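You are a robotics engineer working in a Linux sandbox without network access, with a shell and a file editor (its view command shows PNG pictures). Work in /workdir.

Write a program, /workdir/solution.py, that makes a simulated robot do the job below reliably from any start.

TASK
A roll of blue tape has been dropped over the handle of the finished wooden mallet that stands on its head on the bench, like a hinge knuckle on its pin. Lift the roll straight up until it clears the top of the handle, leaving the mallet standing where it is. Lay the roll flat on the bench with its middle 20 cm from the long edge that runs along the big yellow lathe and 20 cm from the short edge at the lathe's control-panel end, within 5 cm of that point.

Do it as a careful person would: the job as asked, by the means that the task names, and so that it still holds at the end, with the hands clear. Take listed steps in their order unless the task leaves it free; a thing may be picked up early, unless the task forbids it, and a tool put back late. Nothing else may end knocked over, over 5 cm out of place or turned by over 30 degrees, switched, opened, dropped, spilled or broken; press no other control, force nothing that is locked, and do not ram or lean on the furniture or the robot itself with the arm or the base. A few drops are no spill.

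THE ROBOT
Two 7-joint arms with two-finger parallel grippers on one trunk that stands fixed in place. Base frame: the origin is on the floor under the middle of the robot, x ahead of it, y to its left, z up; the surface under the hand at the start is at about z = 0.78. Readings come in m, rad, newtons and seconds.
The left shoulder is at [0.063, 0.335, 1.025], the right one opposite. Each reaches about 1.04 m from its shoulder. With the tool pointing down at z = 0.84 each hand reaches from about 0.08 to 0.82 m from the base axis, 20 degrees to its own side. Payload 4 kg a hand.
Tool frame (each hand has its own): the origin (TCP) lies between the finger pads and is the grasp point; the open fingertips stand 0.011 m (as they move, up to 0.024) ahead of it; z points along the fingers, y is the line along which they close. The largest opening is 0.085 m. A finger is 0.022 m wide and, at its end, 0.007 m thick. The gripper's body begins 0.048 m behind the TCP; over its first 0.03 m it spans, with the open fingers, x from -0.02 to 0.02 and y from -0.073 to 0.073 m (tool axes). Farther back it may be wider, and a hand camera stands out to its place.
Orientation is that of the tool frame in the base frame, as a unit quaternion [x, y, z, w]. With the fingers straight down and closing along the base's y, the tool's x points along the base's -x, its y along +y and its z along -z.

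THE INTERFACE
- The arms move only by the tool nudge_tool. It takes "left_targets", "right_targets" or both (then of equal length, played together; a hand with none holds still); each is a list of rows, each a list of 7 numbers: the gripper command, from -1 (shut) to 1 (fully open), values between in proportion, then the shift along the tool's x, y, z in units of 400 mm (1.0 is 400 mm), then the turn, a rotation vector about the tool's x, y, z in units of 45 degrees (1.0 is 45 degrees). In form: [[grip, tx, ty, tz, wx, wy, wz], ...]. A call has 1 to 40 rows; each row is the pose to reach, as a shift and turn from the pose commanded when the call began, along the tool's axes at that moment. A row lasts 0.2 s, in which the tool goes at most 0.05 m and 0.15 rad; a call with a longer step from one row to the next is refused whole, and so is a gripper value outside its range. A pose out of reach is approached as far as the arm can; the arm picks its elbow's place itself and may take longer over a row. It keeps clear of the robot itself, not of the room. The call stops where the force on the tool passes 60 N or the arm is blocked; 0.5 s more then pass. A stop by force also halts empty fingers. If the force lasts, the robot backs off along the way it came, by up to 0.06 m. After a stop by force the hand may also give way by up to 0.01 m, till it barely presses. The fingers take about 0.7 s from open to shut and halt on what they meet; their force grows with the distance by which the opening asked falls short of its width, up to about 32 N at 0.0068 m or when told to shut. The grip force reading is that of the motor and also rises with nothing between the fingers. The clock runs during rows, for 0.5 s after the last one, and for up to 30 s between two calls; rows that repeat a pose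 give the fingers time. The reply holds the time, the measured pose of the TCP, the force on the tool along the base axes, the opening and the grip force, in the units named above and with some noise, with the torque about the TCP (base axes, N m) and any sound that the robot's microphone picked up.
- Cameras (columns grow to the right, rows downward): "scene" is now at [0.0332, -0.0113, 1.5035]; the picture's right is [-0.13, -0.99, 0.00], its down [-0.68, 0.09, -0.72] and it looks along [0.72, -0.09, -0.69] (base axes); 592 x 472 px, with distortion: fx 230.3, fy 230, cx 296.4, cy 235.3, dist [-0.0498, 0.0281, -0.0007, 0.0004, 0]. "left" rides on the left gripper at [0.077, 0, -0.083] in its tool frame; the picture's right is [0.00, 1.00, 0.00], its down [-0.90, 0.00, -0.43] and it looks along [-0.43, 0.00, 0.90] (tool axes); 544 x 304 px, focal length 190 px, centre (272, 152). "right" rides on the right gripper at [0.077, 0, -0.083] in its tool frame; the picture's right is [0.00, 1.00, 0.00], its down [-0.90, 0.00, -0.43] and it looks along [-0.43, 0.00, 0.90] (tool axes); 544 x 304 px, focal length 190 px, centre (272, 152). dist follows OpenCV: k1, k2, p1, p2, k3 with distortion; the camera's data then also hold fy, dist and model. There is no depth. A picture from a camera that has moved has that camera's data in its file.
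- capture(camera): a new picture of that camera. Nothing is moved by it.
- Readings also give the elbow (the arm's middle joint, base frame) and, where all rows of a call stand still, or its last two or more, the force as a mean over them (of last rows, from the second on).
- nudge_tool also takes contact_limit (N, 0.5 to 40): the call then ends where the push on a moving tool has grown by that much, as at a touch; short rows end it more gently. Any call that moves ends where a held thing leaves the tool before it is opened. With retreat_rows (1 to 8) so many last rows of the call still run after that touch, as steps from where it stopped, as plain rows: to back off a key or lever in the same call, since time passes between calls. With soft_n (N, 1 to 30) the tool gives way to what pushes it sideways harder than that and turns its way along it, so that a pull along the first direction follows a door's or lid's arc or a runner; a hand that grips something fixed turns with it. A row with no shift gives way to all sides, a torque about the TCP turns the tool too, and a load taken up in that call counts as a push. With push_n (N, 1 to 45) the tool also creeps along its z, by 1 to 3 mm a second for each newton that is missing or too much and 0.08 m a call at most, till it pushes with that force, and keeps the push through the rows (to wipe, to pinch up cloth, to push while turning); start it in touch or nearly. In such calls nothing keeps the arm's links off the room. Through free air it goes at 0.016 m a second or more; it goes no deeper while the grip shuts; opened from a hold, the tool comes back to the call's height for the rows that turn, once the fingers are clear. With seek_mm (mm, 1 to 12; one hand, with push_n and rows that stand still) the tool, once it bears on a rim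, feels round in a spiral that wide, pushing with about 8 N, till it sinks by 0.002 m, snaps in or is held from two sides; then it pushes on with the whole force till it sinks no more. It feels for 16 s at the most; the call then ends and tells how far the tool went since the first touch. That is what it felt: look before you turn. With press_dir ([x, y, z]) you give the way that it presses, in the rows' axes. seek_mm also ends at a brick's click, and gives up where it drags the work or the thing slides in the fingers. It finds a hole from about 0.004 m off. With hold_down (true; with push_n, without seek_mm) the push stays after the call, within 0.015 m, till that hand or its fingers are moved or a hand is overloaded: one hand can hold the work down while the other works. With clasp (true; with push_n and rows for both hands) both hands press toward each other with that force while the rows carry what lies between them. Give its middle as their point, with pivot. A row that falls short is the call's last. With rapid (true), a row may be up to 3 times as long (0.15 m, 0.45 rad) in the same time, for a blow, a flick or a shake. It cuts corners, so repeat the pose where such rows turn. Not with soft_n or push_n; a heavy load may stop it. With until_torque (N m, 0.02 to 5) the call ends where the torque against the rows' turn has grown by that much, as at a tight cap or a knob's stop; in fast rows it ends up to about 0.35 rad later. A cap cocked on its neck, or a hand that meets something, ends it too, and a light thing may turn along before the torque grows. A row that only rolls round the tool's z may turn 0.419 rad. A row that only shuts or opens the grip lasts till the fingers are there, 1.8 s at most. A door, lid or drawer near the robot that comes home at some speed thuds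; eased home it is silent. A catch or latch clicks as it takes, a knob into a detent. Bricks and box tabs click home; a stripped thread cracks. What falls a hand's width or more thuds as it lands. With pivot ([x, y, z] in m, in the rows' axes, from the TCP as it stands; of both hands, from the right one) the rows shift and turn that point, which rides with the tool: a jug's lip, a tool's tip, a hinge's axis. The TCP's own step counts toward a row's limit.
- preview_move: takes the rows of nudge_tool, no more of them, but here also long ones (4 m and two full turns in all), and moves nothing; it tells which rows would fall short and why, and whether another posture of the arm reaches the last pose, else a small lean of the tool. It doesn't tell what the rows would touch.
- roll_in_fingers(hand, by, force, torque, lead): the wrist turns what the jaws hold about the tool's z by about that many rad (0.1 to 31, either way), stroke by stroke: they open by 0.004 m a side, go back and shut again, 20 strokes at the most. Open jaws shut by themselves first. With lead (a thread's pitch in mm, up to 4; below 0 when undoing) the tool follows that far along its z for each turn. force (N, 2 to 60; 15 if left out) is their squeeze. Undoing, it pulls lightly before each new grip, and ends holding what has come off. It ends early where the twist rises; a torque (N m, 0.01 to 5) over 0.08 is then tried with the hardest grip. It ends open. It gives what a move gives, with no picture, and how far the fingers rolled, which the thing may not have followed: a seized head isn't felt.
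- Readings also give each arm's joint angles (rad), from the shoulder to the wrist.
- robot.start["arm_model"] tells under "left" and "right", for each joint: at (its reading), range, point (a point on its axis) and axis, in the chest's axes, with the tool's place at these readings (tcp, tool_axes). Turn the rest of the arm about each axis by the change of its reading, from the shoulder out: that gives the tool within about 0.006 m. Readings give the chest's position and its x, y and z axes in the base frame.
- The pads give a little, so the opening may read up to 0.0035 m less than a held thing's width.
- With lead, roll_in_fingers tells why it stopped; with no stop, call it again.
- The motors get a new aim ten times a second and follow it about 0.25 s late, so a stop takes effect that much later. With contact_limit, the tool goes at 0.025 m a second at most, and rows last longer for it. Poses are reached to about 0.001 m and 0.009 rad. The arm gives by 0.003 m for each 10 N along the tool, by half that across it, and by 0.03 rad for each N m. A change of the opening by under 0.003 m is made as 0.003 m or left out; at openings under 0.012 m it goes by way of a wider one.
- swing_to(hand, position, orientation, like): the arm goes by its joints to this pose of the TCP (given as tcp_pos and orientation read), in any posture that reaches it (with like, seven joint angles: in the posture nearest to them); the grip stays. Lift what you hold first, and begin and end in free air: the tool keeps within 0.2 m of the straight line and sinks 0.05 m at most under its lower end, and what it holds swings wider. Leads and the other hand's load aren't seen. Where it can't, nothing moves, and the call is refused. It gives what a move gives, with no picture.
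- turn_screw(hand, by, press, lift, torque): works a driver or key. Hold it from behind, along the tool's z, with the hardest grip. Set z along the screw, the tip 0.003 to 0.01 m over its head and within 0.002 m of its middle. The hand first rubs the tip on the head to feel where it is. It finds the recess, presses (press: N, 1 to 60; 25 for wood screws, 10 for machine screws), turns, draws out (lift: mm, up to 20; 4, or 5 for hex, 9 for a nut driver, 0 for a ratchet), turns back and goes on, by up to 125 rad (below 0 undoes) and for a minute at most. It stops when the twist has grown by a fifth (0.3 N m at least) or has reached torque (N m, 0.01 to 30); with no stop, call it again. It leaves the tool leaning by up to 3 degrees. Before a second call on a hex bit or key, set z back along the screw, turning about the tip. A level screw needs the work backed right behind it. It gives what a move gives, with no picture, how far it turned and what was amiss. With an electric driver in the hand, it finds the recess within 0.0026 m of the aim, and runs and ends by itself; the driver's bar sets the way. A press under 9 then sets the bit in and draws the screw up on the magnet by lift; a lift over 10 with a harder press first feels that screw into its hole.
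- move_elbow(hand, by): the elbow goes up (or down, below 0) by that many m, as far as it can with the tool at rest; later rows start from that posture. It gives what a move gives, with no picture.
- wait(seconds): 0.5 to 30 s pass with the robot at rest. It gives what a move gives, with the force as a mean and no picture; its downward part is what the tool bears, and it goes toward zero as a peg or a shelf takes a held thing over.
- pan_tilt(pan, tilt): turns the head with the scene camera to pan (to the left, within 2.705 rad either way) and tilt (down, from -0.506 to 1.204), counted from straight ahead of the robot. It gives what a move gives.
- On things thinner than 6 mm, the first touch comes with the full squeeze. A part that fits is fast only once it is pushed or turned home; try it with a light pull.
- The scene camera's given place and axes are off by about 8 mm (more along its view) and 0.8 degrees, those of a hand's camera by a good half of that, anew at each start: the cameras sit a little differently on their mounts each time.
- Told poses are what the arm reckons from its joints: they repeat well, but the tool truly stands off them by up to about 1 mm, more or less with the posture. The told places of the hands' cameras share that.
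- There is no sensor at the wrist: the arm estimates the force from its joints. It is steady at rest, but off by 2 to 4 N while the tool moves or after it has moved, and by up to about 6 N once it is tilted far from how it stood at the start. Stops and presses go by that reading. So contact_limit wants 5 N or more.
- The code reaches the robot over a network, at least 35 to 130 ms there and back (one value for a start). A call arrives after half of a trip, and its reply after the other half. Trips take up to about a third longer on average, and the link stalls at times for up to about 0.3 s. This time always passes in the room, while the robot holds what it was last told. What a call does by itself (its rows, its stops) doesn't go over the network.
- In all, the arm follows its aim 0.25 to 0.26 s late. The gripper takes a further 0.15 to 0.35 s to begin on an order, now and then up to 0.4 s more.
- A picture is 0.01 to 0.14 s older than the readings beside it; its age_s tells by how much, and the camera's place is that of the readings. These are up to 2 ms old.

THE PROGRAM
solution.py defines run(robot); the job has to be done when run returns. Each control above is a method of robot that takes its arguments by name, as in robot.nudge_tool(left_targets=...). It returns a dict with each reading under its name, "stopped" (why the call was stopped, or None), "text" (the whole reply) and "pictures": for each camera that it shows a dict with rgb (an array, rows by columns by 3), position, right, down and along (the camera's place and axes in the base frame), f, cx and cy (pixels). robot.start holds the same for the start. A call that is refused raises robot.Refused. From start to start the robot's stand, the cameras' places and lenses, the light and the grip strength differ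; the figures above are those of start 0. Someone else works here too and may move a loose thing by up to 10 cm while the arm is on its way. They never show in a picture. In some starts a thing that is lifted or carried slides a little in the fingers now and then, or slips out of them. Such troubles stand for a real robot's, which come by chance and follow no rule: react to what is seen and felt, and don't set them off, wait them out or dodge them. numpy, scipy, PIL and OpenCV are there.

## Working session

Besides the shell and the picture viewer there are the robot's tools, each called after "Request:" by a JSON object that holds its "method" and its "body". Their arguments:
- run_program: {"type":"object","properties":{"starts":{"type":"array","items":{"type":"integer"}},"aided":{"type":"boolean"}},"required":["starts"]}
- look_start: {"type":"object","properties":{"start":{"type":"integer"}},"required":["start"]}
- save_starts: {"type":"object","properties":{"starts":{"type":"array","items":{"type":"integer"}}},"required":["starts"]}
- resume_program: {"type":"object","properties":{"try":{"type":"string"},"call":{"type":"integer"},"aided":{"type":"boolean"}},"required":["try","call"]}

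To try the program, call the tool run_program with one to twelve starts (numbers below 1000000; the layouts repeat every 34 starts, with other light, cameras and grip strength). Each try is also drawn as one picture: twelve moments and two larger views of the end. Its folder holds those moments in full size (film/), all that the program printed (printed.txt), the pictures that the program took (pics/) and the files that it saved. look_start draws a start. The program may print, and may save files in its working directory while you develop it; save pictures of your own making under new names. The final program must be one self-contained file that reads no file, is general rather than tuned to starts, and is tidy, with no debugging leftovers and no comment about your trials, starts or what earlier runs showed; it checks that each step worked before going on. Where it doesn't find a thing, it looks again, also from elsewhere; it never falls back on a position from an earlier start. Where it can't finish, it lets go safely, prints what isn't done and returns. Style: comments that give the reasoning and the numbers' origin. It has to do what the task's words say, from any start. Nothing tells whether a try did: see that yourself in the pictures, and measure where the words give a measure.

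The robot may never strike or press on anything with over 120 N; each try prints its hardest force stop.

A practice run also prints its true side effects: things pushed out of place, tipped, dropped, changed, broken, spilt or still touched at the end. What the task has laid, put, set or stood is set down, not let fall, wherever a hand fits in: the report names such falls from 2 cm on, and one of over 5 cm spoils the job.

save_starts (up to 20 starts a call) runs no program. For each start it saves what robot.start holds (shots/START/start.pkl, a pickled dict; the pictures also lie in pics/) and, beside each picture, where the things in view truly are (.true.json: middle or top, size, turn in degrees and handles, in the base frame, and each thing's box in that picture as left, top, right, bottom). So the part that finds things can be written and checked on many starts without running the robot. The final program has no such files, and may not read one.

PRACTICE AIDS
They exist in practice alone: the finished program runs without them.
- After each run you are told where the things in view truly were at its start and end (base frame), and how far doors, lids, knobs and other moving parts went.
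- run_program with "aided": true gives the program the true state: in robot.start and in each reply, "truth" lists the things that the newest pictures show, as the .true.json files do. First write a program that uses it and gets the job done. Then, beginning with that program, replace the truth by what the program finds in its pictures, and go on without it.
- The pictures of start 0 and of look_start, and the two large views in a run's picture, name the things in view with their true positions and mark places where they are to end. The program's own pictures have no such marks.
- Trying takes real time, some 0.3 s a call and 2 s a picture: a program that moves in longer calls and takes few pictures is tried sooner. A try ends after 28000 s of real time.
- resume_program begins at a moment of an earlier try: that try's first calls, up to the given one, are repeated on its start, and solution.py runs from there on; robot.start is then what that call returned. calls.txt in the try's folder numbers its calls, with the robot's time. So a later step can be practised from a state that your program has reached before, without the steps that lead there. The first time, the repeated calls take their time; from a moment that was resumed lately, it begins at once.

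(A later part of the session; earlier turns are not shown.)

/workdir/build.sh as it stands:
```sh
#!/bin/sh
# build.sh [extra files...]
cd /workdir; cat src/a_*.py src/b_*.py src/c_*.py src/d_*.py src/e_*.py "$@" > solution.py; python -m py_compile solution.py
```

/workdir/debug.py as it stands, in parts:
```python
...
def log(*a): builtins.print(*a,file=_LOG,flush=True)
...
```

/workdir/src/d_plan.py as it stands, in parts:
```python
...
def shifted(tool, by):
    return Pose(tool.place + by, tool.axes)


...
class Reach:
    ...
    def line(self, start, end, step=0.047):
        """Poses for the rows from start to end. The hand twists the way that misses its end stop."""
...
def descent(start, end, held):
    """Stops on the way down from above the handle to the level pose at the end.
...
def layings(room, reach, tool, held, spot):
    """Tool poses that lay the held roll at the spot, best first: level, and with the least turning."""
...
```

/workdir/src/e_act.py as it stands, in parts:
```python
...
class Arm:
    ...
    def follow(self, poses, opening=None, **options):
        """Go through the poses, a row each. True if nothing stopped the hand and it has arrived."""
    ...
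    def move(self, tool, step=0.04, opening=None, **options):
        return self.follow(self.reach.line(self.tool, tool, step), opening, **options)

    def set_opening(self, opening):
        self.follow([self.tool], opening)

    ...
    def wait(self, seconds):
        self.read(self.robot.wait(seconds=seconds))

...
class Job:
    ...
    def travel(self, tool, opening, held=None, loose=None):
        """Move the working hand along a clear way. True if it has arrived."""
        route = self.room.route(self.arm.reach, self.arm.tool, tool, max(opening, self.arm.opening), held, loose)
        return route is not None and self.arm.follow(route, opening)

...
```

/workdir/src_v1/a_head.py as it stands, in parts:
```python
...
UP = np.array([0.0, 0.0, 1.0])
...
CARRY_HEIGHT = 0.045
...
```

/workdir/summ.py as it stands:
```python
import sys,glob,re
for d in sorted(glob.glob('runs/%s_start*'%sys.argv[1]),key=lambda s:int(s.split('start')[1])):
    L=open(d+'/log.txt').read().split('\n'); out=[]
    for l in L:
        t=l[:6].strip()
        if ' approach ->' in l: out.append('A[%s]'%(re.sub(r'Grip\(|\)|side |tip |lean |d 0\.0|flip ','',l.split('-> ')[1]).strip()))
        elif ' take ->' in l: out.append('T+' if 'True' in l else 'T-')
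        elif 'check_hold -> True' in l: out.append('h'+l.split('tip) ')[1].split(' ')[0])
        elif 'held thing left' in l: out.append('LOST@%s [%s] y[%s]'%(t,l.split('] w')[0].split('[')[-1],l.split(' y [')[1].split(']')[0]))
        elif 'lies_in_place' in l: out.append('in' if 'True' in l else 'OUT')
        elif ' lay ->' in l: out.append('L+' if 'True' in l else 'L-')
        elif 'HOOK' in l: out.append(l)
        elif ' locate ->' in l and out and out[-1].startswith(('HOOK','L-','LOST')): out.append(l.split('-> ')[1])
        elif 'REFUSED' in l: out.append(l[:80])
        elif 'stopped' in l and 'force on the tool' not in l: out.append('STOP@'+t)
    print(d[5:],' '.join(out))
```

Request:
{"method": "run_program", "body": {"starts": [42,43,44,45,46,47,48,49,50,51,52,53], "aided": true}}

```text
start 42: the program ran to its end; ended at 57 s after 40 calls; force stops 0; side effects: none; picture: runs/020_start42/film.png
truly, at the start (base frame, m): masking tape middle [0.53, -0.07, 0.91], turned -90.0 degrees; turning bench top [0.71, -0.445, 0.78], turned -90.0 degrees; finished carving mallet middle [0.53, -0.07, 0.92], turned -90.0 degrees; centre punch middle [0.517, -0.328, 0.786], turned -86.0 degrees
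truly, at the end (base frame, m): masking tape middle [0.744, -0.021, 0.792], turned -92.0 degrees; turning bench top [0.71, -0.445, 0.78], turned -90.0 degrees; finished carving mallet middle [0.53, -0.07, 0.92], turned -90.0 degrees; tool rest lock lever middle [0.984, -0.1, 0.981], turned to 0.0 degrees (shut 0.0, open 90.0); tool rest middle [1.056, -0.097, 1.098], turned to 0.0 degrees (shut -25.0, open 25.0); tool rest post middle [1.043, -0.1, 0.993], slid to -0.0 (shut -0.024, open 0.025); stop button middle [1.034, 0.232, 1.085], slid to -0.0 (shut 0.0, open 0.004); banjo lock lever middle [0.973, -0.19, 0.895], turned to -0.0 degrees (shut 0.0, open 50.0); coarse sanding block middle [0.53, -0.54, 0.795], turned -94.0 degrees; centre punch middle [0.517, -0.328, 0.786], turned -86.0 degrees; start button middle [1.034, 0.285, 1.085], slid to -0.0 (shut 0.0, open 0.004)
truly, parts that move: tool rest lock lever turns from 0 (shut) to 90 (open) degrees: 0 at the start, 0 to 0 on the way, 0 at the end; tool rest turns from -25 (shut) to 25 (open) degrees: 0 at the start, 0 to 0 on the way, 0 at the end; tool rest post slides from -24 (shut) to 25 (open) mm: -0 at the start, -0 to -0 on the way, -0 at the end; direction knob turns from -30 (shut) to 30 (open) degrees: -30 at the start, -30 to -30 on the way, -30 at the end; stop button slides from 0 (shut) to 4 (open) mm: -0 at the start, -0 to -0 on the way, -0 at the end; banjo lock lever turns from 0 (shut) to 50 (open) degrees: -0 at the start, -0 to -0 on the way, -0 at the end; belt cover hand nut turns from 0 (shut) to 360 (open) degrees: 0 at the start, 0 to 0 on the way, 0 at the end; caliper leg turns from 0 (shut) to 45 (open) degrees: 0 at the start, 0 to 0 on the way, 0 at the end
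The roll lies flat at its place.

start 43: the program ran to its end; ended at 53 s after 38 calls; force stops 0; side effects: none; picture: runs/020_start43/film.png
truly, at the start (base frame, m): masking tape middle [0.58, -0.07, 0.91], turned -90.0 degrees; turning bench top [0.76, -0.445, 0.78], turned -90.0 degrees; finished carving mallet middle [0.58, -0.07, 0.92], turned -90.0 degrees
truly, at the end (base frame, m): masking tape middle [0.795, -0.017, 0.793], turned -66.0 degrees; turning bench top [0.76, -0.445, 0.78], turned -90.0 degrees; finished carving mallet middle [0.58, -0.07, 0.92], turned -90.0 degrees; tool rest lock lever middle [1.034, -0.1, 0.981], turned to 0.0 degrees (shut 0.0, open 90.0); tool rest middle [1.106, -0.097, 1.098], turned to 0.0 degrees (shut -25.0, open 25.0); tool rest post middle [1.093, -0.1, 0.993], slid to -0.0 (shut -0.024, open 0.025); stop button middle [1.084, 0.232, 1.085], slid to -0.0 (shut 0.0, open 0.004); banjo lock lever middle [1.023, -0.19, 0.895], turned to -0.0 degrees (shut 0.0, open 50.0)
truly, parts that move: tool rest lock lever turns from 0 (shut) to 90 (open) degrees: 0 at the start, 0 to 0 on the way, 0 at the end; tool rest turns from -25 (shut) to 25 (open) degrees: 0 at the start, 0 to 0 on the way, 0 at the end; tool rest post slides from -24 (shut) to 25 (open) mm: -0 at the start, -0 to -0 on the way, -0 at the end; direction knob turns from -30 (shut) to 30 (open) degrees: -30 at the start, -30 to -30 on the way, -30 at the end; stop button slides from 0 (shut) to 4 (open) mm: -0 at the start, -0 to -0 on the way, -0 at the end; banjo lock lever turns from 0 (shut) to 50 (open) degrees: -0 at the start, -0 to -0 on the way, -0 at the end; start button slides from 0 (shut) to 4 (open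) mm: -0 at the start, -0 to -0 on the way, -0 at the end; caliper leg turns from 0 (shut) to 45 (open) degrees: 0 at the start, 0 to 0 on the way, 0 at the end
The roll lies flat at its place.

start 44: the program ran to its end; ended at 52 s after 38 calls; force stops 0; side effects: none; picture: runs/020_start44/film.png
truly, at the start (base frame, m): masking tape middle [0.53, -0.02, 0.91], turned -90.0 degrees; turning bench top [0.71, -0.395, 0.78], turned -90.0 degrees; finished carving mallet middle [0.53, -0.02, 0.92], turned -90.0 degrees; centre punch middle [0.517, -0.278, 0.786], turned -86.0 degrees
truly, at the end (base frame, m): masking tape middle [0.748, 0.026, 0.793], turned -72.0 degrees; turning bench top [0.71, -0.395, 0.78], turned -90.0 degrees; finished carving mallet middle [0.53, -0.02, 0.92], turned -90.0 degrees; tool rest lock lever middle [0.984, -0.05, 0.981], turned to 0.0 degrees (shut 0.0, open 90.0); tool rest middle [1.056, -0.047, 1.098], turned to 0.0 degrees (shut -25.0, open 25.0); tool rest post middle [1.043, -0.05, 0.993], slid to -0.0 (shut -0.024, open 0.025); direction knob middle [1.018, 0.292, 1.187], turned to -30.0 degrees (shut -30.0, open 30.0); stop button middle [1.034, 0.282, 1.085], slid to -0.0 (shut 0.0, open 0.004); banjo lock lever middle [0.973, -0.14, 0.895], turned to -0.0 degrees (shut 0.0, open 50.0); coarse sanding block middle [0.53, -0.49, 0.795], turned -94.0 degrees
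truly, parts that move: tool rest lock lever turns from 0 (shut) to 90 (open) degrees: 0 at the start, 0 to 0 on the way, 0 at the end; tool rest turns from -25 (shut) to 25 (open) degrees: 0 at the start, 0 to 0 on the way, 0 at the end; tool rest post slides from -24 (shut) to 25 (open) mm: -0 at the start, -0 to -0 on the way, -0 at the end; banjo lock lever turns from 0 (shut) to 50 (open) degrees: -0 at the start, -0 to -0 on the way, -0 at the end; caliper leg turns from 0 (shut) to 45 (open) degrees: 0 at the start, 0 to 0 on the way, 0 at the end; left bench drawer slides from 0 (shut) to 340 (open) mm: 0 at the start, 0 to 0 on the way, 0 at the end; tool rest banjo slides from -30 (shut) to 70 (open) mm: -0 at the start, -0 to -0 on the way, -0 at the end; direction knob turns from -30 (shut) to 30 (open) degrees: -30 at the start, -30 to -30 on the way, -30 at the end
The roll lies flat at its place.

start 45: the program ran to its end; ended at 52 s after 38 calls; force stops 0; side effects: none; picture: runs/020_start45/film.png
truly, at the start (base frame, m): masking tape middle [0.58, -0.02, 0.91], turned -90.0 degrees; turning bench top [0.76, -0.395, 0.78], turned -90.0 degrees; finished carving mallet middle [0.58, -0.02, 0.92], turned -90.0 degrees
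truly, at the end (base frame, m): masking tape middle [0.799, 0.029, 0.793], turned -93.0 degrees; turning bench top [0.76, -0.395, 0.78], turned -90.0 degrees; finished carving mallet middle [0.58, -0.02, 0.92], turned -90.0 degrees; tool rest lock lever middle [1.034, -0.05, 0.981], turned to 0.0 degrees (shut 0.0, open 90.0); tool rest middle [1.106, -0.047, 1.098], turned to 0.0 degrees (shut -25.0, open 25.0); tool rest post middle [1.093, -0.05, 0.993], slid to -0.0 (shut -0.024, open 0.025); banjo lock lever middle [1.023, -0.14, 0.895], turned to -0.0 degrees (shut 0.0, open 50.0); stop button middle [1.084, 0.282, 1.085], slid to -0.0 (shut 0.0, open 0.004)
truly, parts that move: tool rest lock lever turns from 0 (shut) to 90 (open) degrees: 0 at the start, 0 to 0 on the way, 0 at the end; tool rest turns from -25 (shut) to 25 (open) degrees: 0 at the start, 0 to 0 on the way, 0 at the end; tool rest post slides from -24 (shut) to 25 (open) mm: -0 at the start, -0 to -0 on the way, -0 at the end; direction knob turns from -30 (shut) to 30 (open) degrees: -30 at the start, -30 to -30 on the way, -30 at the end; banjo lock lever turns from 0 (shut) to 50 (open) degrees: -0 at the start, -0 to -0 on the way, -0 at the end; stop button slides from 0 (shut) to 4 (open) mm: -0 at the start, -0 to -0 on the way, -0 at the end; caliper leg turns from 0 (shut) to 45 (open) degrees: 0 at the start, 0 to 0 on the way, 0 at the end; left bench drawer slides from 0 (shut) to 340 (open) mm: 0 at the start, 0 to 0 on the way, 0 at the end
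The roll lies flat at its place.

start 46: the program ran to its end; ended at 55 s after 38 calls; force stops 0; side effects: none; picture: runs/020_start46/film.png
truly, at the start (base frame, m): masking tape middle [0.53, -0.07, 0.91], turned -90.0 degrees; turning bench top [0.71, -0.445, 0.78], turned -90.0 degrees; finished carving mallet middle [0.53, -0.07, 0.92], turned -90.0 degrees
truly, at the end (base frame, m): masking tape middle [0.748, -0.027, 0.792], turned -72.0 degrees; turning bench top [0.71, -0.445, 0.78], turned -90.0 degrees; finished carving mallet middle [0.53, -0.07, 0.92], turned -90.0 degrees; tool rest lock lever middle [0.984, -0.1, 0.981], turned to 0.0 degrees (shut 0.0, open 90.0); tool rest middle [1.056, -0.097, 1.098], turned to 0.0 degrees (shut -25.0, open 25.0); tool rest post middle [1.043, -0.1, 0.993], slid to -0.0 (shut -0.024, open 0.025); stop button middle [1.034, 0.232, 1.085], slid to -0.0 (shut 0.0, open 0.004); banjo lock lever middle [0.973, -0.19, 0.895], turned to -0.0 degrees (shut 0.0, open 50.0); coarse sanding block middle [0.53, -0.54, 0.795], turned -94.0 degrees; centre punch middle [0.517, -0.328, 0.786], turned -86.0 degrees; start button middle [1.034, 0.285, 1.085], slid to -0.0 (shut 0.0, open 0.004)
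truly, parts that move: tool rest lock lever turns from 0 (shut) to 90 (open) degrees: 0 at the start, 0 to 0 on the way, 0 at the end; tool rest turns from -25 (shut) to 25 (open) degrees: 0 at the start, 0 to 0 on the way, 0 at the end; tool rest post slides from -24 (shut) to 25 (open) mm: -0 at the start, -0 to -0 on the way, -0 at the end; direction knob turns from -30 (shut) to 30 (open) degrees: -30 at the start, -30 to -30 on the way, -30 at the end; stop button slides from 0 (shut) to 4 (open) mm: -0 at the start, -0 to -0 on the way, -0 at the end; banjo lock lever turns from 0 (shut) to 50 (open) degrees: -0 at the start, -0 to -0 on the way, -0 at the end; start button slides from 0 (shut) to 4 (open) mm: -0 at the start, -0 to -0 on the way, -0 at the end; caliper leg turns from 0 (shut) to 45 (open) degrees: 0 at the start, 0 to 0 on the way, 0 at the end
The roll lies flat at its place.

start 47: the program ran to its end; ended at 55 s after 38 calls; force stops 0; side effects: none; picture: runs/020_start47/film.png
truly, at the start (base frame, m): masking tape middle [0.58, -0.07, 0.91], turned -90.0 degrees; turning bench top [0.76, -0.445, 0.78], turned -90.0 degrees; finished carving mallet middle [0.58, -0.07, 0.92], turned -90.0 degrees
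truly, at the end (base frame, m): masking tape middle [0.798, -0.023, 0.794], turned -71.0 degrees; turning bench top [0.76, -0.445, 0.78], turned -90.0 degrees; finished carving mallet middle [0.58, -0.07, 0.92], turned -90.0 degrees; tool rest lock lever middle [1.034, -0.1, 0.981], turned to 0.0 degrees (shut 0.0, open 90.0); tool rest middle [1.106, -0.097, 1.098], turned to 0.0 degrees (shut -25.0, open 25.0); tool rest post middle [1.093, -0.1, 0.993], slid to -0.0 (shut -0.024, open 0.025); stop button middle [1.084, 0.232, 1.085], slid to -0.0 (shut 0.0, open 0.004); banjo lock lever middle [1.023, -0.19, 0.895], turned to -0.0 degrees (shut 0.0, open 50.0)
truly, parts that move: tool rest lock lever turns from 0 (shut) to 90 (open) degrees: 0 at the start, 0 to 0 on the way, 0 at the end; tool rest turns from -25 (shut) to 25 (open) degrees: 0 at the start, 0 to 0 on the way, 0 at the end; tool rest post slides from -24 (shut) to 25 (open) mm: -0 at the start, -0 to -0 on the way, -0 at the end; direction knob turns from -30 (shut) to 30 (open) degrees: -30 at the start, -30 to -30 on the way, -30 at the end; stop button slides from 0 (shut) to 4 (open) mm: -0 at the start, -0 to -0 on the way, -0 at the end; banjo lock lever turns from 0 (shut) to 50 (open) degrees: -0 at the start, -0 to -0 on the way, -0 at the end; caliper leg turns from 0 (shut) to 45 (open) degrees: 0 at the start, 0 to 0 on the way, 0 at the end; left bench drawer slides from 0 (shut) to 340 (open) mm: 0 at the start, 0 to 0 on the way, 0 at the end
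The roll lies flat at its place.

start 48: the program ran to its end; ended at 52 s after 38 calls; force stops 0; side effects: none; picture: runs/020_start48/film.png
truly, at the start (base frame, m): masking tape middle [0.53, -0.02, 0.91], turned -90.0 degrees; turning bench top [0.71, -0.395, 0.78], turned -90.0 degrees; finished carving mallet middle [0.53, -0.02, 0.92], turned -90.0 degrees
truly, at the end (base frame, m): masking tape middle [0.749, 0.028, 0.792], turned -92.0 degrees; turning bench top [0.71, -0.395, 0.78], turned -90.0 degrees; finished carving mallet middle [0.53, -0.02, 0.92], turned -90.0 degrees; tool rest lock lever middle [0.984, -0.05, 0.981], turned to 0.0 degrees (shut 0.0, open 90.0); tool rest middle [1.056, -0.047, 1.098], turned to 0.0 degrees (shut -25.0, open 25.0); tool rest post middle [1.043, -0.05, 0.993], slid to -0.0 (shut -0.024, open 0.025); stop button middle [1.034, 0.282, 1.085], slid to -0.0 (shut 0.0, open 0.004); banjo lock lever middle [0.973, -0.14, 0.895], turned to -0.0 degrees (shut 0.0, open 50.0); coarse sanding block middle [0.53, -0.49, 0.795], turned -94.0 degrees
truly, parts that move: tool rest lock lever turns from 0 (shut) to 90 (open) degrees: 0 at the start, 0 to 0 on the way, 0 at the end; tool rest turns from -25 (shut) to 25 (open) degrees: 0 at the start, 0 to 0 on the way, 0 at the end; tool rest post slides from -24 (shut) to 25 (open) mm: -0 at the start, -0 to -0 on the way, -0 at the end; direction knob turns from -30 (shut) to 30 (open) degrees: -30 at the start, -30 to -30 on the way, -30 at the end; stop button slides from 0 (shut) to 4 (open) mm: -0 at the start, -0 to -0 on the way, -0 at the end; banjo lock lever turns from 0 (shut) to 50 (open) degrees: -0 at the start, -0 to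 -0 on the way, -0 at the end; caliper leg turns from 0 (shut) to 45 (open) degrees: 0 at the start, 0 to 0 on the way, 0 at the end; left bench drawer slides from 0 (shut) to 340 (open) mm: 0 at the start, 0 to 0 on the way, 0 at the end
The roll lies flat at its place.

start 49: the program ran to its end; ended at 58 s after 40 calls; force stops 0; side effects: none; picture: runs/020_start49/film.png
truly, at the start (base frame, m): masking tape middle [0.58, -0.02, 0.91], turned -90.0 degrees; turning bench top [0.76, -0.395, 0.78], turned -90.0 degrees; finished carving mallet middle [0.58, -0.02, 0.92], turned -90.0 degrees
truly, at the end (base frame, m): masking tape middle [0.792, 0.028, 0.792], turned -90.0 degrees; turning bench top [0.76, -0.395, 0.78], turned -90.0 degrees; finished carving mallet middle [0.58, -0.02, 0.92], turned -90.0 degrees; tool rest lock lever middle [1.034, -0.05, 0.981], turned to 0.0 degrees (shut 0.0, open 90.0); tool rest middle [1.106, -0.047, 1.098], turned to -0.0 degrees (shut -25.0, open 25.0); tool rest post middle [1.093, -0.05, 0.993], slid to -0.0 (shut -0.024, open 0.025); stop button middle [1.084, 0.282, 1.085], slid to -0.0 (shut 0.0, open 0.004); banjo lock lever middle [1.023, -0.14, 0.895], turned to -0.0 degrees (shut 0.0, open 50.0)
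truly, parts that move: tool rest lock lever turns from 0 (shut) to 90 (open) degrees: 0 at the start, 0 to 0 on the way, 0 at the end; tool rest turns from -25 (shut) to 25 (open) degrees: 0 at the start, 0 to 0 on the way, -0 at the end; tool rest post slides from -24 (shut) to 25 (open) mm: -0 at the start, -0 to -0 on the way, -0 at the end; direction knob turns from -30 (shut) to 30 (open) degrees: -30 at the start, -30 to -30 on the way, -30 at the end; stop button slides from 0 (shut) to 4 (open) mm: -0 at the start, -0 to -0 on the way, -0 at the end; banjo lock lever turns from 0 (shut) to 50 (open) degrees: -0 at the start, -0 to -0 on the way, -0 at the end; start button slides from 0 (shut) to 4 (open) mm: -0 at the start, -0 to -0 on the way, -0 at the end; belt cover hand nut turns from 0 (shut) to 360 (open) degrees: 0 at the start, 0 to 0 on the way, 0 at the end
The roll lies flat at its place.

start 50: the program ran to its end; ended at 54 s after 38 calls; force stops 0; side effects: none; picture: runs/020_start50/film.png
truly, at the start (base frame, m): masking tape middle [0.53, -0.07, 0.91], turned -90.0 degrees; turning bench top [0.71, -0.445, 0.78], turned -90.0 degrees; finished carving mallet middle [0.53, -0.07, 0.92], turned -90.0 degrees
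truly, at the end (base frame, m): masking tape middle [0.749, -0.023, 0.792], turned -81.0 degrees; turning bench top [0.71, -0.445, 0.78], turned -90.0 degrees; finished carving mallet middle [0.53, -0.07, 0.92], turned -90.0 degrees; tool rest lock lever middle [0.984, -0.1, 0.981], turned to 0.0 degrees (shut 0.0, open 90.0); tool rest middle [1.056, -0.097, 1.098], turned to 0.0 degrees (shut -25.0, open 25.0); tool rest post middle [1.043, -0.1, 0.993], slid to -0.0 (shut -0.024, open 0.025); direction knob middle [1.018, 0.242, 1.187], turned to -30.0 degrees (shut -30.0, open 30.0); stop button middle [1.034, 0.232, 1.085], slid to -0.0 (shut 0.0, open 0.004); banjo lock lever middle [0.973, -0.19, 0.895], turned to -0.0 degrees (shut 0.0, open 50.0); coarse sanding block middle [0.53, -0.54, 0.795], turned -94.0 degrees; centre punch middle [0.517, -0.328, 0.786], turned -86.0 degrees; start button middle [1.034, 0.285, 1.085], slid to -0.0 (shut 0.0, open 0.004)
truly, parts that move: tool rest lock lever turns from 0 (shut) to 90 (open) degrees: 0 at the start, 0 to 0 on the way, 0 at the end; tool rest turns from -25 (shut) to 25 (open) degrees: 0 at the start, 0 to 0 on the way, 0 at the end; tool rest post slides from -24 (shut) to 25 (open) mm: -0 at the start, -0 to -0 on the way, -0 at the end; direction knob turns from -30 (shut) to 30 (open) degrees: -30 at the start, -30 to -30 on the way, -30 at the end; stop button slides from 0 (shut) to 4 (open) mm: -0 at the start, -0 to -0 on the way, -0 at the end; banjo lock lever turns from 0 (shut) to 50 (open) degrees: -0 at the start, -0 to -0 on the way, -0 at the end; caliper leg turns from 0 (shut) to 45 (open) degrees: 0 at the start, 0 to 0 on the way, 0 at the end; left bench drawer slides from 0 (shut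) to 340 (open) mm: 0 at the start, 0 to 0 on the way, 0 at the end
The roll lies flat at its place.

start 51: the program ran to its end; ended at 54 s after 38 calls; force stops 0; side effects: none; picture: runs/020_start51/film.png
truly, at the start (base frame, m): masking tape middle [0.58, -0.07, 0.91], turned -90.0 degrees; turning bench top [0.76, -0.445, 0.78], turned -90.0 degrees; finished carving mallet middle [0.58, -0.07, 0.92], turned -90.0 degrees; centre punch middle [0.567, -0.328, 0.786], turned -86.0 degrees
truly, at the end (base frame, m): masking tape middle [0.809, -0.011, 0.792], turned -43.0 degrees; turning bench top [0.76, -0.445, 0.78], turned -90.0 degrees; finished carving mallet middle [0.58, -0.07, 0.92], turned -90.0 degrees; tool rest lock lever middle [1.034, -0.1, 0.981], turned to 0.0 degrees (shut 0.0, open 90.0); tool rest middle [1.106, -0.097, 1.098], turned to 0.0 degrees (shut -25.0, open 25.0); tool rest post middle [1.093, -0.1, 0.993], slid to -0.0 (shut -0.024, open 0.025); stop button middle [1.084, 0.232, 1.085], slid to -0.0 (shut 0.0, open 0.004); banjo lock lever middle [1.023, -0.19, 0.895], turned to -0.0 degrees (shut 0.0, open 50.0)
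truly, parts that move: tool rest lock lever turns from 0 (shut) to 90 (open) degrees: 0 at the start, 0 to 0 on the way, 0 at the end; tool rest turns from -25 (shut) to 25 (open) degrees: 0 at the start, 0 to 0 on the way, 0 at the end; tool rest post slides from -24 (shut) to 25 (open) mm: -0 at the start, -0 to -0 on the way, -0 at the end; direction knob turns from -30 (shut) to 30 (open) degrees: -30 at the start, -30 to -30 on the way, -30 at the end; stop button slides from 0 (shut) to 4 (open) mm: -0 at the start, -0 to -0 on the way, -0 at the end; banjo lock lever turns from 0 (shut) to 50 (open) degrees: -0 at the start, -0 to -0 on the way, -0 at the end; caliper leg turns from 0 (shut) to 45 (open) degrees: 0 at the start, 0 to 0 on the way, 0 at the end; left bench drawer slides from 0 (shut) to 340 (open) mm: 0 at the start, 0 to 0 on the way, 0 at the end
The roll lies flat at its place.

start 52: the program ran to its end; ended at 56 s after 38 calls; force stops 0; side effects: none; picture: runs/020_start52/film.png
truly, at the start (base frame, m): masking tape middle [0.53, -0.02, 0.91], turned -90.0 degrees; turning bench top [0.71, -0.395, 0.78], turned -90.0 degrees; finished carving mallet middle [0.53, -0.02, 0.92], turned -90.0 degrees
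truly, at the end (base frame, m): masking tape middle [0.752, 0.03, 0.793], turned -94.0 degrees; turning bench top [0.71, -0.395, 0.78], turned -90.0 degrees; finished carving mallet middle [0.53, -0.02, 0.92], turned -90.0 degrees; tool rest lock lever middle [0.984, -0.05, 0.981], turned to 0.0 degrees (shut 0.0, open 90.0); tool rest middle [1.056, -0.047, 1.098], turned to 0.0 degrees (shut -25.0, open 25.0); tool rest post middle [1.043, -0.05, 0.993], slid to -0.0 (shut -0.024, open 0.025); direction knob middle [1.018, 0.292, 1.187], turned to -30.0 degrees (shut -30.0, open 30.0); banjo lock lever middle [0.973, -0.14, 0.895], turned to -0.0 degrees (shut 0.0, open 50.0); stop button middle [1.034, 0.282, 1.085], slid to -0.0 (shut 0.0, open 0.004); coarse sanding block middle [0.53, -0.49, 0.795], turned -94.0 degrees
truly, parts that move: tool rest lock lever turns from 0 (shut) to 90 (open) degrees: 0 at the start, 0 to 0 on the way, 0 at the end; tool rest turns from -25 (shut) to 25 (open) degrees: 0 at the start, 0 to 0 on the way, 0 at the end; tool rest post slides from -24 (shut) to 25 (open) mm: -0 at the start, -0 to -0 on the way, -0 at the end; direction knob turns from -30 (shut) to 30 (open) degrees: -30 at the start, -30 to -30 on the way, -30 at the end; stop button slides from 0 (shut) to 4 (open) mm: -0 at the start, -0 to -0 on the way, -0 at the end; banjo lock lever turns from 0 (shut) to 50 (open) degrees: -0 at the start, -0 to -0 on the way, -0 at the end; caliper leg turns from 0 (shut) to 45 (open) degrees: 0 at the start, 0 to 0 on the way, 0 at the end; left bench drawer slides from 0 (shut) to 340 (open) mm: 0 at the start, 0 to 0 on the way, 0 at the end
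The roll lies flat at its place.

start 53: the program ran to its end; ended at 53 s after 38 calls; force stops 0; side effects: none; picture: runs/020_start53/film.png
truly, at the start (base frame, m): masking tape middle [0.58, -0.02, 0.91], turned -90.0 degrees; turning bench top [0.76, -0.395, 0.78], turned -90.0 degrees; finished carving mallet middle [0.58, -0.02, 0.92], turned -90.0 degrees
truly, at the end (base frame, m): masking tape middle [0.801, 0.029, 0.793], turned -93.0 degrees; turning bench top [0.76, -0.395, 0.78], turned -90.0 degrees; finished carving mallet middle [0.58, -0.02, 0.92], turned -90.0 degrees; tool rest lock lever middle [1.034, -0.05, 0.981], turned to 0.0 degrees (shut 0.0, open 90.0); tool rest middle [1.106, -0.047, 1.098], turned to 0.0 degrees (shut -25.0, open 25.0); tool rest post middle [1.093, -0.05, 0.993], slid to -0.0 (shut -0.024, open 0.025); banjo lock lever middle [1.023, -0.14, 0.895], turned to -0.0 degrees (shut 0.0, open 50.0); stop button middle [1.084, 0.282, 1.085], slid to -0.0 (shut 0.0, open 0.004)
truly, parts that move: tool rest lock lever turns from 0 (shut) to 90 (open) degrees: 0 at the start, 0 to 0 on the way, 0 at the end; tool rest turns from -25 (shut) to 25 (open) degrees: 0 at the start, 0 to 0 on the way, 0 at the end; tool rest post slides from -24 (shut) to 25 (open) mm: -0 at the start, -0 to -0 on the way, -0 at the end; banjo lock lever turns from 0 (shut) to 50 (open) degrees: -0 at the start, -0 to -0 on the way, -0 at the end; caliper leg turns from 0 (shut) to 45 (open) degrees: 0 at the start, 0 to 0 on the way, 0 at the end; left bench drawer slides from 0 (shut) to 340 (open) mm: 0 at the start, 0 to 0 on the way, 0 at the end; tool rest banjo slides from -30 (shut) to 70 (open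) mm: -0 at the start, -0 to -0 on the way, -0 at the end; stop button slides from 0 (shut) to 4 (open) mm: -0 at the start, -0 to -0 on the way, -0 at the end
The roll lies flat at its place.
```

```bash
cd /workdir; python summ.py 020
```

```text
020_start42 A[80 22 20 15 0] T+ h10.1 h10.0 h10.2 h10.2 h10.2 L+ in in in
020_start43 A[80 22 20 15 0] T+ h13.0 h13.4 h13.9 h13.4 h13.6 L+ in in in
020_start44 A[80 22 20 15 0] T+ h12.0 h12.5 h12.8 h12.7 h12.7 L+ in in in
020_start45 A[100 22 20 15 0] T+ h9.4 h9.2 h9.5 h9.1 h9.2 L+ in in in
020_start46 A[80 22 20 15 0] T+ h12.9 h13.1 h13.5 h13.0 h13.0 L+ in in in
020_start47 A[80 22 20 15 0] T+ h10.7 h10.8 h11.1 h11.0 h11.0 L+ in in in
020_start48 A[80 22 20 15 0] T+ h11.9 h11.8 h12.1 h11.9 h11.9 L+ in in in
020_start49 A[100 22 20 15 0] T+ h11.0 h12.1 h12.6 h11.7 h11.7 L+ in in in
020_start50 A[80 22 20 15 0] T+ h12.4 h12.3 h12.6 h12.5 h12.5 L+ in in in
020_start51 A[80 22 20 15 0] T+ h11.7 h11.7 h12.0 h12.1 h12.0 L+ in in in
020_start52 A[80 22 20 15 0] T+ h9.8 h9.7 h9.8 h9.7 h9.8 L+ in in in
020_start53 A[100 22 20 15 0] T+ h11.1 h11.7 h11.6 h11.5 h11.6 L+ in in in
```

```bash
cd /workdir && cat > hook3.py <<'E'

import os
def hook(robot):
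    s=int(os.getcwd().split('start')[-1])
    T={54:('air',0.0),55:('air',0.5),56:('put',0.17,-0.13,0),57:('put',0.13,-0.12,0),
       58:('put',-0.06,-0.14,1),59:('put',0.12,-0.10,1),60:('put',0.17,-0.10,1),61:('put',-0.14,0.0,1)}
    what=T[54+(s-54)%8]; done=[]
    lay=Job.lay
    def lay2(self,held):
        if done: return lay(self,held)
        done.append(1); arm=self.arm
        if what[0]=='air':
            end=shifted(next(layings(self.room,arm.reach,arm.tool,held,self.landings[0])),CARRY_HEIGHT*UP)
            a,b=descent(arm.tool,end,held); self.travel(a,0,held)
            if what[1]: L=arm.reach.line(a,b); arm.follow(L[:len(L)//2])
            arm.set_opening(0.03); arm.wait(0.5); log('HOOK drop'); return False
        for shrink in (0,0.02,0.04,0.06):
            spot=self.room.mallet+(what[1]-shrink*(what[1]>0.1),what[2],0)
            if any(self.travel(shifted(p,0.035*UP),0,held) for p in islice(layings(self.room,arm.reach,arm.tool,held,spot),8)): break
        else: log('HOOK unreachable')
        arm.set_opening(0.034); arm.move(shifted(arm.tool,0.05*UP)); log('HOOK drop')
        if what[3]:
            g=globals(); wg=g['wall_grips']
            def wg2(room,reach,roll,goal):
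                return iter(()) if reach is self.left.reach and len(done)<2 else wg(room,reach,roll,goal)
            g['wall_grips']=wg2
            lb=Job.lift_from_bench
            def lb2(self,held): done.append(1); return lb(self,held)
            Job.lift_from_bench=lb2
        return False
    Job.lay=lay2
E
./build.sh debug.py hook3.py
```

```text
(no output)
```

Request:
{"method": "run_program", "body": {"starts": [54,55,56,57,58,59,60,61], "aided": true}}

```text
start 54: the program crashed; ended at 34 s after 20 calls; force stops 0; side effects: masking tape is still touched; picture: runs/021_start54/film.png
truly, at the start (base frame, m): masking tape middle [0.58, -0.07, 0.91], turned -90.0 degrees; turning bench top [0.76, -0.445, 0.78], turned -90.0 degrees; finished carving mallet middle [0.58, -0.07, 0.92], turned -90.0 degrees; centre punch middle [0.567, -0.328, 0.786], turned -86.0 degrees
truly, at the end (base frame, m): masking tape middle [0.574, -0.066, 1.126], turned -87.0 degrees; turning bench top [0.76, -0.445, 0.78], turned -90.0 degrees; finished carving mallet middle [0.58, -0.07, 0.92], turned -90.0 degrees
truly, parts that move: tool rest lock lever turns from 0 (shut) to 90 (open) degrees: 0 at the start, 0 to 0 on the way, 0 at the end; tool rest turns from -25 (shut) to 25 (open) degrees: 0 at the start, 0 to 0 on the way, 0 at the end; tool rest post slides from -24 (shut) to 25 (open) mm: -0 at the start, -0 to -0 on the way, -0 at the end; direction knob turns from -30 (shut) to 30 (open) degrees: -30 at the start, -30 to -30 on the way, -30 at the end; banjo lock lever turns from 0 (shut) to 50 (open) degrees: -0 at the start, -0 to -0 on the way, -0 at the end; stop button slides from 0 (shut) to 4 (open) mm: -0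 at the start, -0 to -0 on the way, -0 at the end; caliper leg turns from 0 (shut) to 45 (open) degrees: 0 at the start, 0 to 0 on the way, 0 at the end; left bench drawer slides from 0 (shut) to 340 (open) mm: 0 at the start, 0 to 0 on the way, 0 at the end
Traceback (most recent call last):
  File "solution.py", line 1158, in run
    _run(_Robot(robot))
    ~~~~^^^^^^^^^^^^^^^
  File "solution.py", line 1090, in run
    job.work()
    ~~~~~~~~^^
  File "solution.py", line 1073, in work
    if self.bring(self.locate(place)) and self.stays_in_place():
       ~~~~~~~~~~^^^^^^^^^^^^^^^^^^^^
  File "solution.py", line 1043, in bring
    if held is not None and self.lay(held):
                            ~~~~~~~~^^^^^^
  File "solution.py", line 1175, in lay2
    end=shifted(next(layings(self.room,arm.reach,arm.tool,held,self.landings[0])),CARRY_HEIGHT*UP)
                ~~~~^^^^^^^^^^^^^^^^^^^^^^^^^^^^^^^^^^^^^^^^^^^^^^^^^^^^^^^^^^^^^
StopIteration

start 55: the program ran to its end; ended at 65 s after 50 calls; force stops 0; side effects: none; picture: runs/021_start55/film.png
truly, at the start (base frame, m): masking tape middle [0.53, -0.02, 0.91], turned -90.0 degrees; turning bench top [0.71, -0.395, 0.78], turned -90.0 degrees; finished carving mallet middle [0.53, -0.02, 0.92], turned -90.0 degrees
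truly, at the end (base frame, m): masking tape middle [0.749, 0.03, 0.793], turned -105.0 degrees; turning bench top [0.71, -0.395, 0.78], turned -90.0 degrees; finished carving mallet middle [0.53, -0.02, 0.92], turned -90.0 degrees; tool rest lock lever middle [0.984, -0.05, 0.981], turned to 0.0 degrees (shut 0.0, open 90.0); tool rest middle [1.056, -0.047, 1.098], turned to -0.0 degrees (shut -25.0, open 25.0); tool rest post middle [1.043, -0.05, 0.993], slid to -0.0 (shut -0.024, open 0.025); stop button middle [1.034, 0.282, 1.085], slid to -0.0 (shut 0.0, open 0.004); banjo lock lever middle [0.973, -0.14, 0.895], turned to -0.0 degrees (shut 0.0, open 50.0); coarse sanding block middle [0.53, -0.49, 0.795], turned -94.0 degrees; start button middle [1.034, 0.335, 1.085], slid to -0.0 (shut 0.0, open 0.004)
truly, parts that move: tool rest lock lever turns from 0 (shut) to 90 (open) degrees: 0 at the start, 0 to 0 on the way, 0 at the end; tool rest turns from -25 (shut) to 25 (open) degrees: 0 at the start, 0 to 0 on the way, -0 at the end; tool rest post slides from -24 (shut) to 25 (open) mm: -0 at the start, -0 to -0 on the way, -0 at the end; direction knob turns from -30 (shut) to 30 (open) degrees: -30 at the start, -30 to -30 on the way, -30 at the end; stop button slides from 0 (shut) to 4 (open) mm: -0 at the start, -0 to -0 on the way, -0 at the end; banjo lock lever turns from 0 (shut) to 50 (open) degrees: -0 at the start, -0 to -0 on the way, -0 at the end; caliper leg turns from 0 (shut) to 45 (open) degrees: 0 at the start, 0 to 0 on the way, 0 at the end; left bench drawer slides from 0 (shut) to 340 (open) mm: 0 at the start, 0 to 0 on the way, 0 at the end
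The roll has slipped from the fingers; looking for it.
The roll lies flat at its place.

start 56: the program ran to its end; ended at 71 s after 49 calls; force stops 0; side effects: none; picture: runs/021_start56/film.png
truly, at the start (base frame, m): masking tape middle [0.58, -0.02, 0.91], turned -90.0 degrees; turning bench top [0.76, -0.395, 0.78], turned -90.0 degrees; finished carving mallet middle [0.58, -0.02, 0.92], turned -90.0 degrees
truly, at the end (base frame, m): masking tape middle [0.793, 0.025, 0.792], turned -119.0 degrees; turning bench top [0.76, -0.395, 0.78], turned -90.0 degrees; finished carving mallet middle [0.58, -0.02, 0.92], turned -90.0 degrees; tool rest lock lever middle [1.034, -0.05, 0.981], turned to 0.0 degrees (shut 0.0, open 90.0); tool rest middle [1.106, -0.047, 1.098], turned to 0.0 degrees (shut -25.0, open 25.0); tool rest post middle [1.093, -0.05, 0.993], slid to -0.0 (shut -0.024, open 0.025); banjo lock lever middle [1.023, -0.14, 0.895], turned to -0.0 degrees (shut 0.0, open 50.0); stop button middle [1.084, 0.282, 1.085], slid to -0.0 (shut 0.0, open 0.004)
truly, parts that move: tool rest lock lever turns from 0 (shut) to 90 (open) degrees: 0 at the start, 0 to 0 on the way, 0 at the end; tool rest turns from -25 (shut) to 25 (open) degrees: 0 at the start, 0 to 0 on the way, 0 at the end; tool rest post slides from -24 (shut) to 25 (open) mm: -0 at the start, -0 to -0 on the way, -0 at the end; banjo lock lever turns from 0 (shut) to 50 (open) degrees: -0 at the start, -0 to -0 on the way, -0 at the end; caliper leg turns from 0 (shut) to 45 (open) degrees: 0 at the start, 0 to 0 on the way, 0 at the end; left bench drawer slides from 0 (shut) to 340 (open) mm: 0 at the start, 0 to 0 on the way, 0 at the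 end; tool rest banjo slides from -30 (shut) to 70 (open) mm: -0 at the start, -0 to -0 on the way, 0 at the end; stop button slides from 0 (shut) to 4 (open) mm: -0 at the start, -0 to -0 on the way, -0 at the end
The roll has slipped from the fingers; looking for it.
The roll lies flat at its place.

start 57: the program ran to its end; ended at 75 s after 51 calls; force stops 0; side effects: none; picture: runs/021_start57/film.png
truly, at the start (base frame, m): masking tape middle [0.58, -0.07, 0.91], turned -90.0 degrees; turning bench top [0.76, -0.445, 0.78], turned -90.0 degrees; finished carving mallet middle [0.58, -0.07, 0.92], turned -90.0 degrees
truly, at the end (base frame, m): masking tape middle [0.799, -0.023, 0.792], turned -88.0 degrees; turning bench top [0.76, -0.445, 0.78], turned -90.0 degrees; finished carving mallet middle [0.582, -0.07, 0.92], turned -93.0 degrees; tool rest lock lever middle [1.034, -0.1, 0.981], turned to 0.0 degrees (shut 0.0, open 90.0); tool rest middle [1.106, -0.097, 1.098], turned to 0.0 degrees (shut -25.0, open 25.0); tool rest post middle [1.093, -0.1, 0.993], slid to -0.0 (shut -0.024, open 0.025); stop button middle [1.084, 0.232, 1.085], slid to -0.0 (shut 0.0, open 0.004); banjo lock lever middle [1.023, -0.19, 0.895], turned to -0.0 degrees (shut 0.0, open 50.0); start button middle [1.084, 0.285, 1.085], slid to -0.0 (shut 0.0, open 0.004)
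truly, parts that move: tool rest lock lever turns from 0 (shut) to 90 (open) degrees: 0 at the start, 0 to 0 on the way, 0 at the end; tool rest turns from -25 (shut) to 25 (open) degrees: 0 at the start, 0 to 0 on the way, 0 at the end; tool rest post slides from -24 (shut) to 25 (open) mm: -0 at the start, -0 to -0 on the way, -0 at the end; direction knob turns from -30 (shut) to 30 (open) degrees: -30 at the start, -30 to -30 on the way, -30 at the end; stop button slides from 0 (shut) to 4 (open) mm: -0 at the start, -0 to -0 on the way, -0 at the end; banjo lock lever turns from 0 (shut) to 50 (open) degrees: -0 at the start, -0 to -0 on the way, -0 at the end; caliper leg turns from 0 (shut) to 45 (open) degrees: 0 at the start, 0 to 0 on the way, 0 at the end; left bench drawer slides from 0 (shut) to 340 (open) mm: 0 at the start, 0 to 0 on the way, 0 at the end
The roll has slipped from the fingers; looking for it.
The roll lies flat at its place.

start 58: the program ran to its end; ended at 87 s after 60 calls; force stops 0; side effects: none; picture: runs/021_start58/film.png
truly, at the start (base frame, m): masking tape middle [0.53, -0.02, 0.91], turned -90.0 degrees; turning bench top [0.71, -0.395, 0.78], turned -90.0 degrees; finished carving mallet middle [0.53, -0.02, 0.92], turned -90.0 degrees
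truly, at the end (base frame, m): masking tape middle [0.751, 0.029, 0.792], turned -56.0 degrees; turning bench top [0.71, -0.395, 0.78], turned -90.0 degrees; finished carving mallet middle [0.53, -0.02, 0.92], turned -90.0 degrees; tool rest lock lever middle [0.984, -0.05, 0.981], turned to 0.0 degrees (shut 0.0, open 90.0); tool rest middle [1.056, -0.047, 1.098], turned to 0.0 degrees (shut -25.0, open 25.0); banjo lock lever middle [0.973, -0.14, 0.895], turned to -0.0 degrees (shut 0.0, open 50.0); outside calipers middle [0.645, -0.286, 0.781], turned -90.0 degrees; roughing gouge middle [0.876, -0.18, 0.799], turned 91.0 degrees; caliper leg middle [0.596, -0.262, 0.784], turned to 0.0 degrees (shut 0.0, open 45.0); direction knob middle [1.018, 0.292, 1.187], turned to -30.0 degrees (shut -30.0, open 30.0)
truly, parts that move: tool rest lock lever turns from 0 (shut) to 90 (open) degrees: 0 at the start, 0 to 0 on the way, 0 at the end; tool rest turns from -25 (shut) to 25 (open) degrees: 0 at the start, 0 to 0 on the way, 0 at the end; tool rest post slides from -24 (shut) to 25 (open) mm: -0 at the start, -0 to -0 on the way, -0 at the end; direction knob turns from -30 (shut) to 30 (open) degrees: -30 at the start, -30 to -30 on the way, -30 at the end; banjo lock lever turns from 0 (shut) to 50 (open) degrees: -0 at the start, -0 to -0 on the way, -0 at the end; stop button slides from 0 (shut) to 4 (open) mm: -0 at the start, -0 to -0 on the way, -0 at the end; caliper leg turns from 0 (shut) to 45 (open) degrees: 0 at the start, 0 to 0 on the way, 0 at the end; left bench drawer slides from 0 (shut) to 340 (open) mm: 0 at the start, 0 to 0 on the way, 0 at the end
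The roll has slipped from the fingers; looking for it.
The roll lies flat at its place.

start 59: the program ran to its end; ended at 79 s after 54 calls; force stops 0; side effects: none; picture: runs/021_start59/film.png
truly, at the start (base frame, m): masking tape middle [0.58, -0.02, 0.91], turned -90.0 degrees; turning bench top [0.76, -0.395, 0.78], turned -90.0 degrees; finished carving mallet middle [0.58, -0.02, 0.92], turned -90.0 degrees
truly, at the end (base frame, m): masking tape middle [0.797, 0.029, 0.793], turned -84.0 degrees; turning bench top [0.76, -0.395, 0.78], turned -90.0 degrees; finished carving mallet middle [0.58, -0.02, 0.92], turned -90.0 degrees; tool rest lock lever middle [1.034, -0.05, 0.981], turned to 0.0 degrees (shut 0.0, open 90.0); tool rest middle [1.106, -0.047, 1.098], turned to -0.0 degrees (shut -25.0, open 25.0); banjo lock lever middle [1.023, -0.14, 0.895], turned to -0.0 degrees (shut 0.0, open 50.0); outside calipers middle [0.695, -0.286, 0.781], turned -90.0 degrees; caliper leg middle [0.646, -0.262, 0.784], turned to 0.0 degrees (shut 0.0, open 45.0); roughing gouge middle [0.926, -0.18, 0.799], turned 91.0 degrees
truly, parts that move: tool rest lock lever turns from 0 (shut) to 90 (open) degrees: 0 at the start, 0 to 0 on the way, 0 at the end; tool rest turns from -25 (shut) to 25 (open) degrees: 0 at the start, 0 to 0 on the way, -0 at the end; tool rest post slides from -24 (shut) to 25 (open) mm: -0 at the start, -0 to -0 on the way, -0 at the end; banjo lock lever turns from 0 (shut) to 50 (open) degrees: -0 at the start, -0 to -0 on the way, -0 at the end; belt cover hand nut turns from 0 (shut) to 360 (open) degrees: 0 at the start, 0 to 0 on the way, 0 at the end; caliper leg turns from 0 (shut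) to 45 (open) degrees: 0 at the start, 0 to 0 on the way, 0 at the end; left bench drawer slides from 0 (shut) to 340 (open) mm: 0 at the start, 0 to 0 on the way, 0 at the end; tool rest banjo slides from -30 (shut) to 70 (open) mm: -0 at the start, -0 to -0 on the way, -0 at the end
The roll has slipped from the fingers; looking for it.
The roll lies flat at its place.

start 60: the program ran to its end; ended at 92 s after 67 calls; force stops 0; side effects: none; picture: runs/021_start60/film.png
truly, at the start (base frame, m): masking tape middle [0.53, -0.02, 0.91], turned -90.0 degrees; turning bench top [0.71, -0.395, 0.78], turned -90.0 degrees; finished carving mallet middle [0.53, -0.02, 0.92], turned -90.0 degrees
truly, at the end (base frame, m): masking tape middle [0.744, 0.03, 0.792], turned -166.0 degrees; turning bench top [0.71, -0.395, 0.78], turned -90.0 degrees; finished carving mallet middle [0.53, -0.02, 0.92], turned -90.0 degrees; tool rest lock lever middle [0.984, -0.05, 0.981], turned to 0.0 degrees (shut 0.0, open 90.0); tool rest middle [1.056, -0.047, 1.098], turned to -0.0 degrees (shut -25.0, open 25.0); tool rest post middle [1.043, -0.05, 0.993], slid to -0.0 (shut -0.024, open 0.025); direction knob middle [1.018, 0.292, 1.187], turned to -30.0 degrees (shut -30.0, open 30.0); stop button middle [1.034, 0.282, 1.085], slid to -0.0 (shut 0.0, open 0.004); banjo lock lever middle [0.973, -0.14, 0.895], turned to -0.0 degrees (shut 0.0, open 50.0); coarse sanding block middle [0.53, -0.49, 0.795], turned -94.0 degrees
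truly, parts that move: tool rest lock lever turns from 0 (shut) to 90 (open) degrees: 0 at the start, 0 to 0 on the way, 0 at the end; tool rest turns from -25 (shut) to 25 (open) degrees: 0 at the start, 0 to 0 on the way, -0 at the end; tool rest post slides from -24 (shut) to 25 (open) mm: -0 at the start, -0 to -0 on the way, -0 at the end; direction knob turns from -30 (shut) to 30 (open) degrees: -30 at the start, -30 to -30 on the way, -30 at the end; stop button slides from 0 (shut) to 4 (open) mm: -0 at the start, -0 to -0 on the way, -0 at the end; banjo lock lever turns from 0 (shut) to 50 (open) degrees: -0 at the start, -0 to -0 on the way, -0 at the end; caliper leg turns from 0 (shut) to 45 (open) degrees: 0 at the start, 0 to 0 on the way, 0 at the end; left bench drawer slides from 0 (shut) to 340 (open) mm: 0 at the start, 0 to 0 on the way, 0 at the end
The roll has slipped from the fingers; looking for it.
The roll has slipped from the fingers; looking for it.
The roll lies flat at its place.

start 61: the program ran to its end; ended at 83 s after 54 calls; force stops 0; side effects: none; picture: runs/021_start61/film.png
truly, at the start (base frame, m): masking tape middle [0.58, -0.02, 0.91], turned -90.0 degrees; turning bench top [0.76, -0.395, 0.78], turned -90.0 degrees; finished carving mallet middle [0.58, -0.02, 0.92], turned -90.0 degrees
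truly, at the end (base frame, m): masking tape middle [0.8, 0.029, 0.792], turned -85.0 degrees; turning bench top [0.76, -0.395, 0.78], turned -90.0 degrees; finished carving mallet middle [0.58, -0.02, 0.92], turned -90.0 degrees; tool rest lock lever middle [1.034, -0.05, 0.981], turned to 0.0 degrees (shut 0.0, open 90.0); tool rest middle [1.106, -0.047, 1.098], turned to 0.0 degrees (shut -25.0, open 25.0); banjo lock lever middle [1.023, -0.14, 0.895], turned to -0.0 degrees (shut 0.0, open 50.0); outside calipers middle [0.695, -0.286, 0.781], turned -90.0 degrees; caliper leg middle [0.646, -0.262, 0.784], turned to 0.0 degrees (shut 0.0, open 45.0); roughing gouge middle [0.926, -0.18, 0.799], turned 91.0 degrees; direction knob middle [1.068, 0.292, 1.187], turned to -30.0 degrees (shut -30.0, open 30.0)
truly, parts that move: tool rest lock lever turns from 0 (shut) to 90 (open) degrees: 0 at the start, 0 to 0 on the way, 0 at the end; tool rest turns from -25 (shut) to 25 (open) degrees: 0 at the start, 0 to 0 on the way, 0 at the end; tool rest post slides from -24 (shut) to 25 (open) mm: -0 at the start, -0 to -0 on the way, -0 at the end; banjo lock lever turns from 0 (shut) to 50 (open) degrees: -0 at the start, -0 to -0 on the way, -0 at the end; caliper leg turns from 0 (shut) to 45 (open) degrees: 0 at the start, 0 to 0 on the way, 0 at the end; left bench drawer slides from 0 (shut) to 340 (open) mm: 0 at the start, 0 to 0 on the way, 0 at the end; tool rest banjo slides from -30 (shut) to 70 (open) mm: -0 at the start, -0 to -0 on the way, -0 at the end; direction knob turns from -30 (shut) to 30 (open) degrees: -30 at the start, -30 to -30 on the way, -30 at the end
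The roll has slipped from the fingers; looking for it.
The roll lies flat at its place.
```

```bash
cd /workdir; python summ.py 021; grep -c "move right" runs/021_*/log.txt
```

```text
021_start54 A[80 22 20 15 0] T+ h13.2
021_start55 A[80 22 20 15 0] T+ h11.1 HOOK drop Roll([0.6851 0.1079 0.7931] tilt 0.0)  A[80 0 20 22 0] T+ h19.0 h18.2 h18.6 h18.4 h18.5 L+ in in in
021_start56 A[100 22 20 15 0] T+ h10.4 HOOK drop Roll([ 0.7468 -0.1488  0.7921] tilt 0.0)  A[100 0 35 22 0] T+ h15.6 h15.4 h15.8 h15.5 h15.4 L+ in in in
021_start57 A[80 22 20 15 0] T+ h7.0 HOOK unreachable HOOK drop Roll([ 0.581  -0.0849  0.9035] tilt 24.8)  A[-161 16 -20 15 0] T+ h12.0 h11.7 h12.1 h12.0 h12.2 L+ in in in
021_start58 A[80 22 20 15 0] T+ h13.7 HOOK drop Roll([ 0.4691 -0.1536  0.7917] tilt 0.0)  A[120 0 20 22 0] T+ h18.6 h18.9 h18.9 h18.6 h18.8 L+ in in in
021_start59 A[100 22 20 15 0] T+ h10.3 HOOK drop Roll([ 0.7097 -0.1503  0.795 ] tilt 3.9)  A[120 0 20 22 0] T+ h19.2 h19.2 h19.3 h19.4 h19.3 L+ in in in
021_start60 A[80 22 20 15 0] T+ h11.3 LOST@31.6 [0.683, -0.0602, 0.9199] y[-0.16 -0.98  0.1 ] HOOK drop Roll([ 0.6563 -0.1312  0.7912] tilt 0.0)  A[120 0 20 22 0] T+ h18.2 LOST@56.5 [0.7425, 0.0706, 0.8527] y[ 0.5  -0.87 -0.01] L- Roll([0.7554 0.0017 0.7903] tilt 3.5)  A[120 0 20 22 0] T+ h19.4 h19.4 h19.3 h19.3 h19.3 L+ in in in
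021_start61 A[100 22 20 15 0] T+ h12.5 HOOK drop Roll([ 0.4443 -0.0238  0.792 ] tilt 0.0)  A[140 0 20 22 0] T+ h19.1 h19.1 h19.2 h19.3 h19.4 L+ in in in
runs/021_start54/log.txt:2
runs/021_start55/log.txt:2
runs/021_start56/log.txt:2
runs/021_start57/log.txt:2
runs/021_start58/log.txt:20
runs/021_start59/log.txt:17
runs/021_start60/log.txt:12
runs/021_start61/log.txt:17
```

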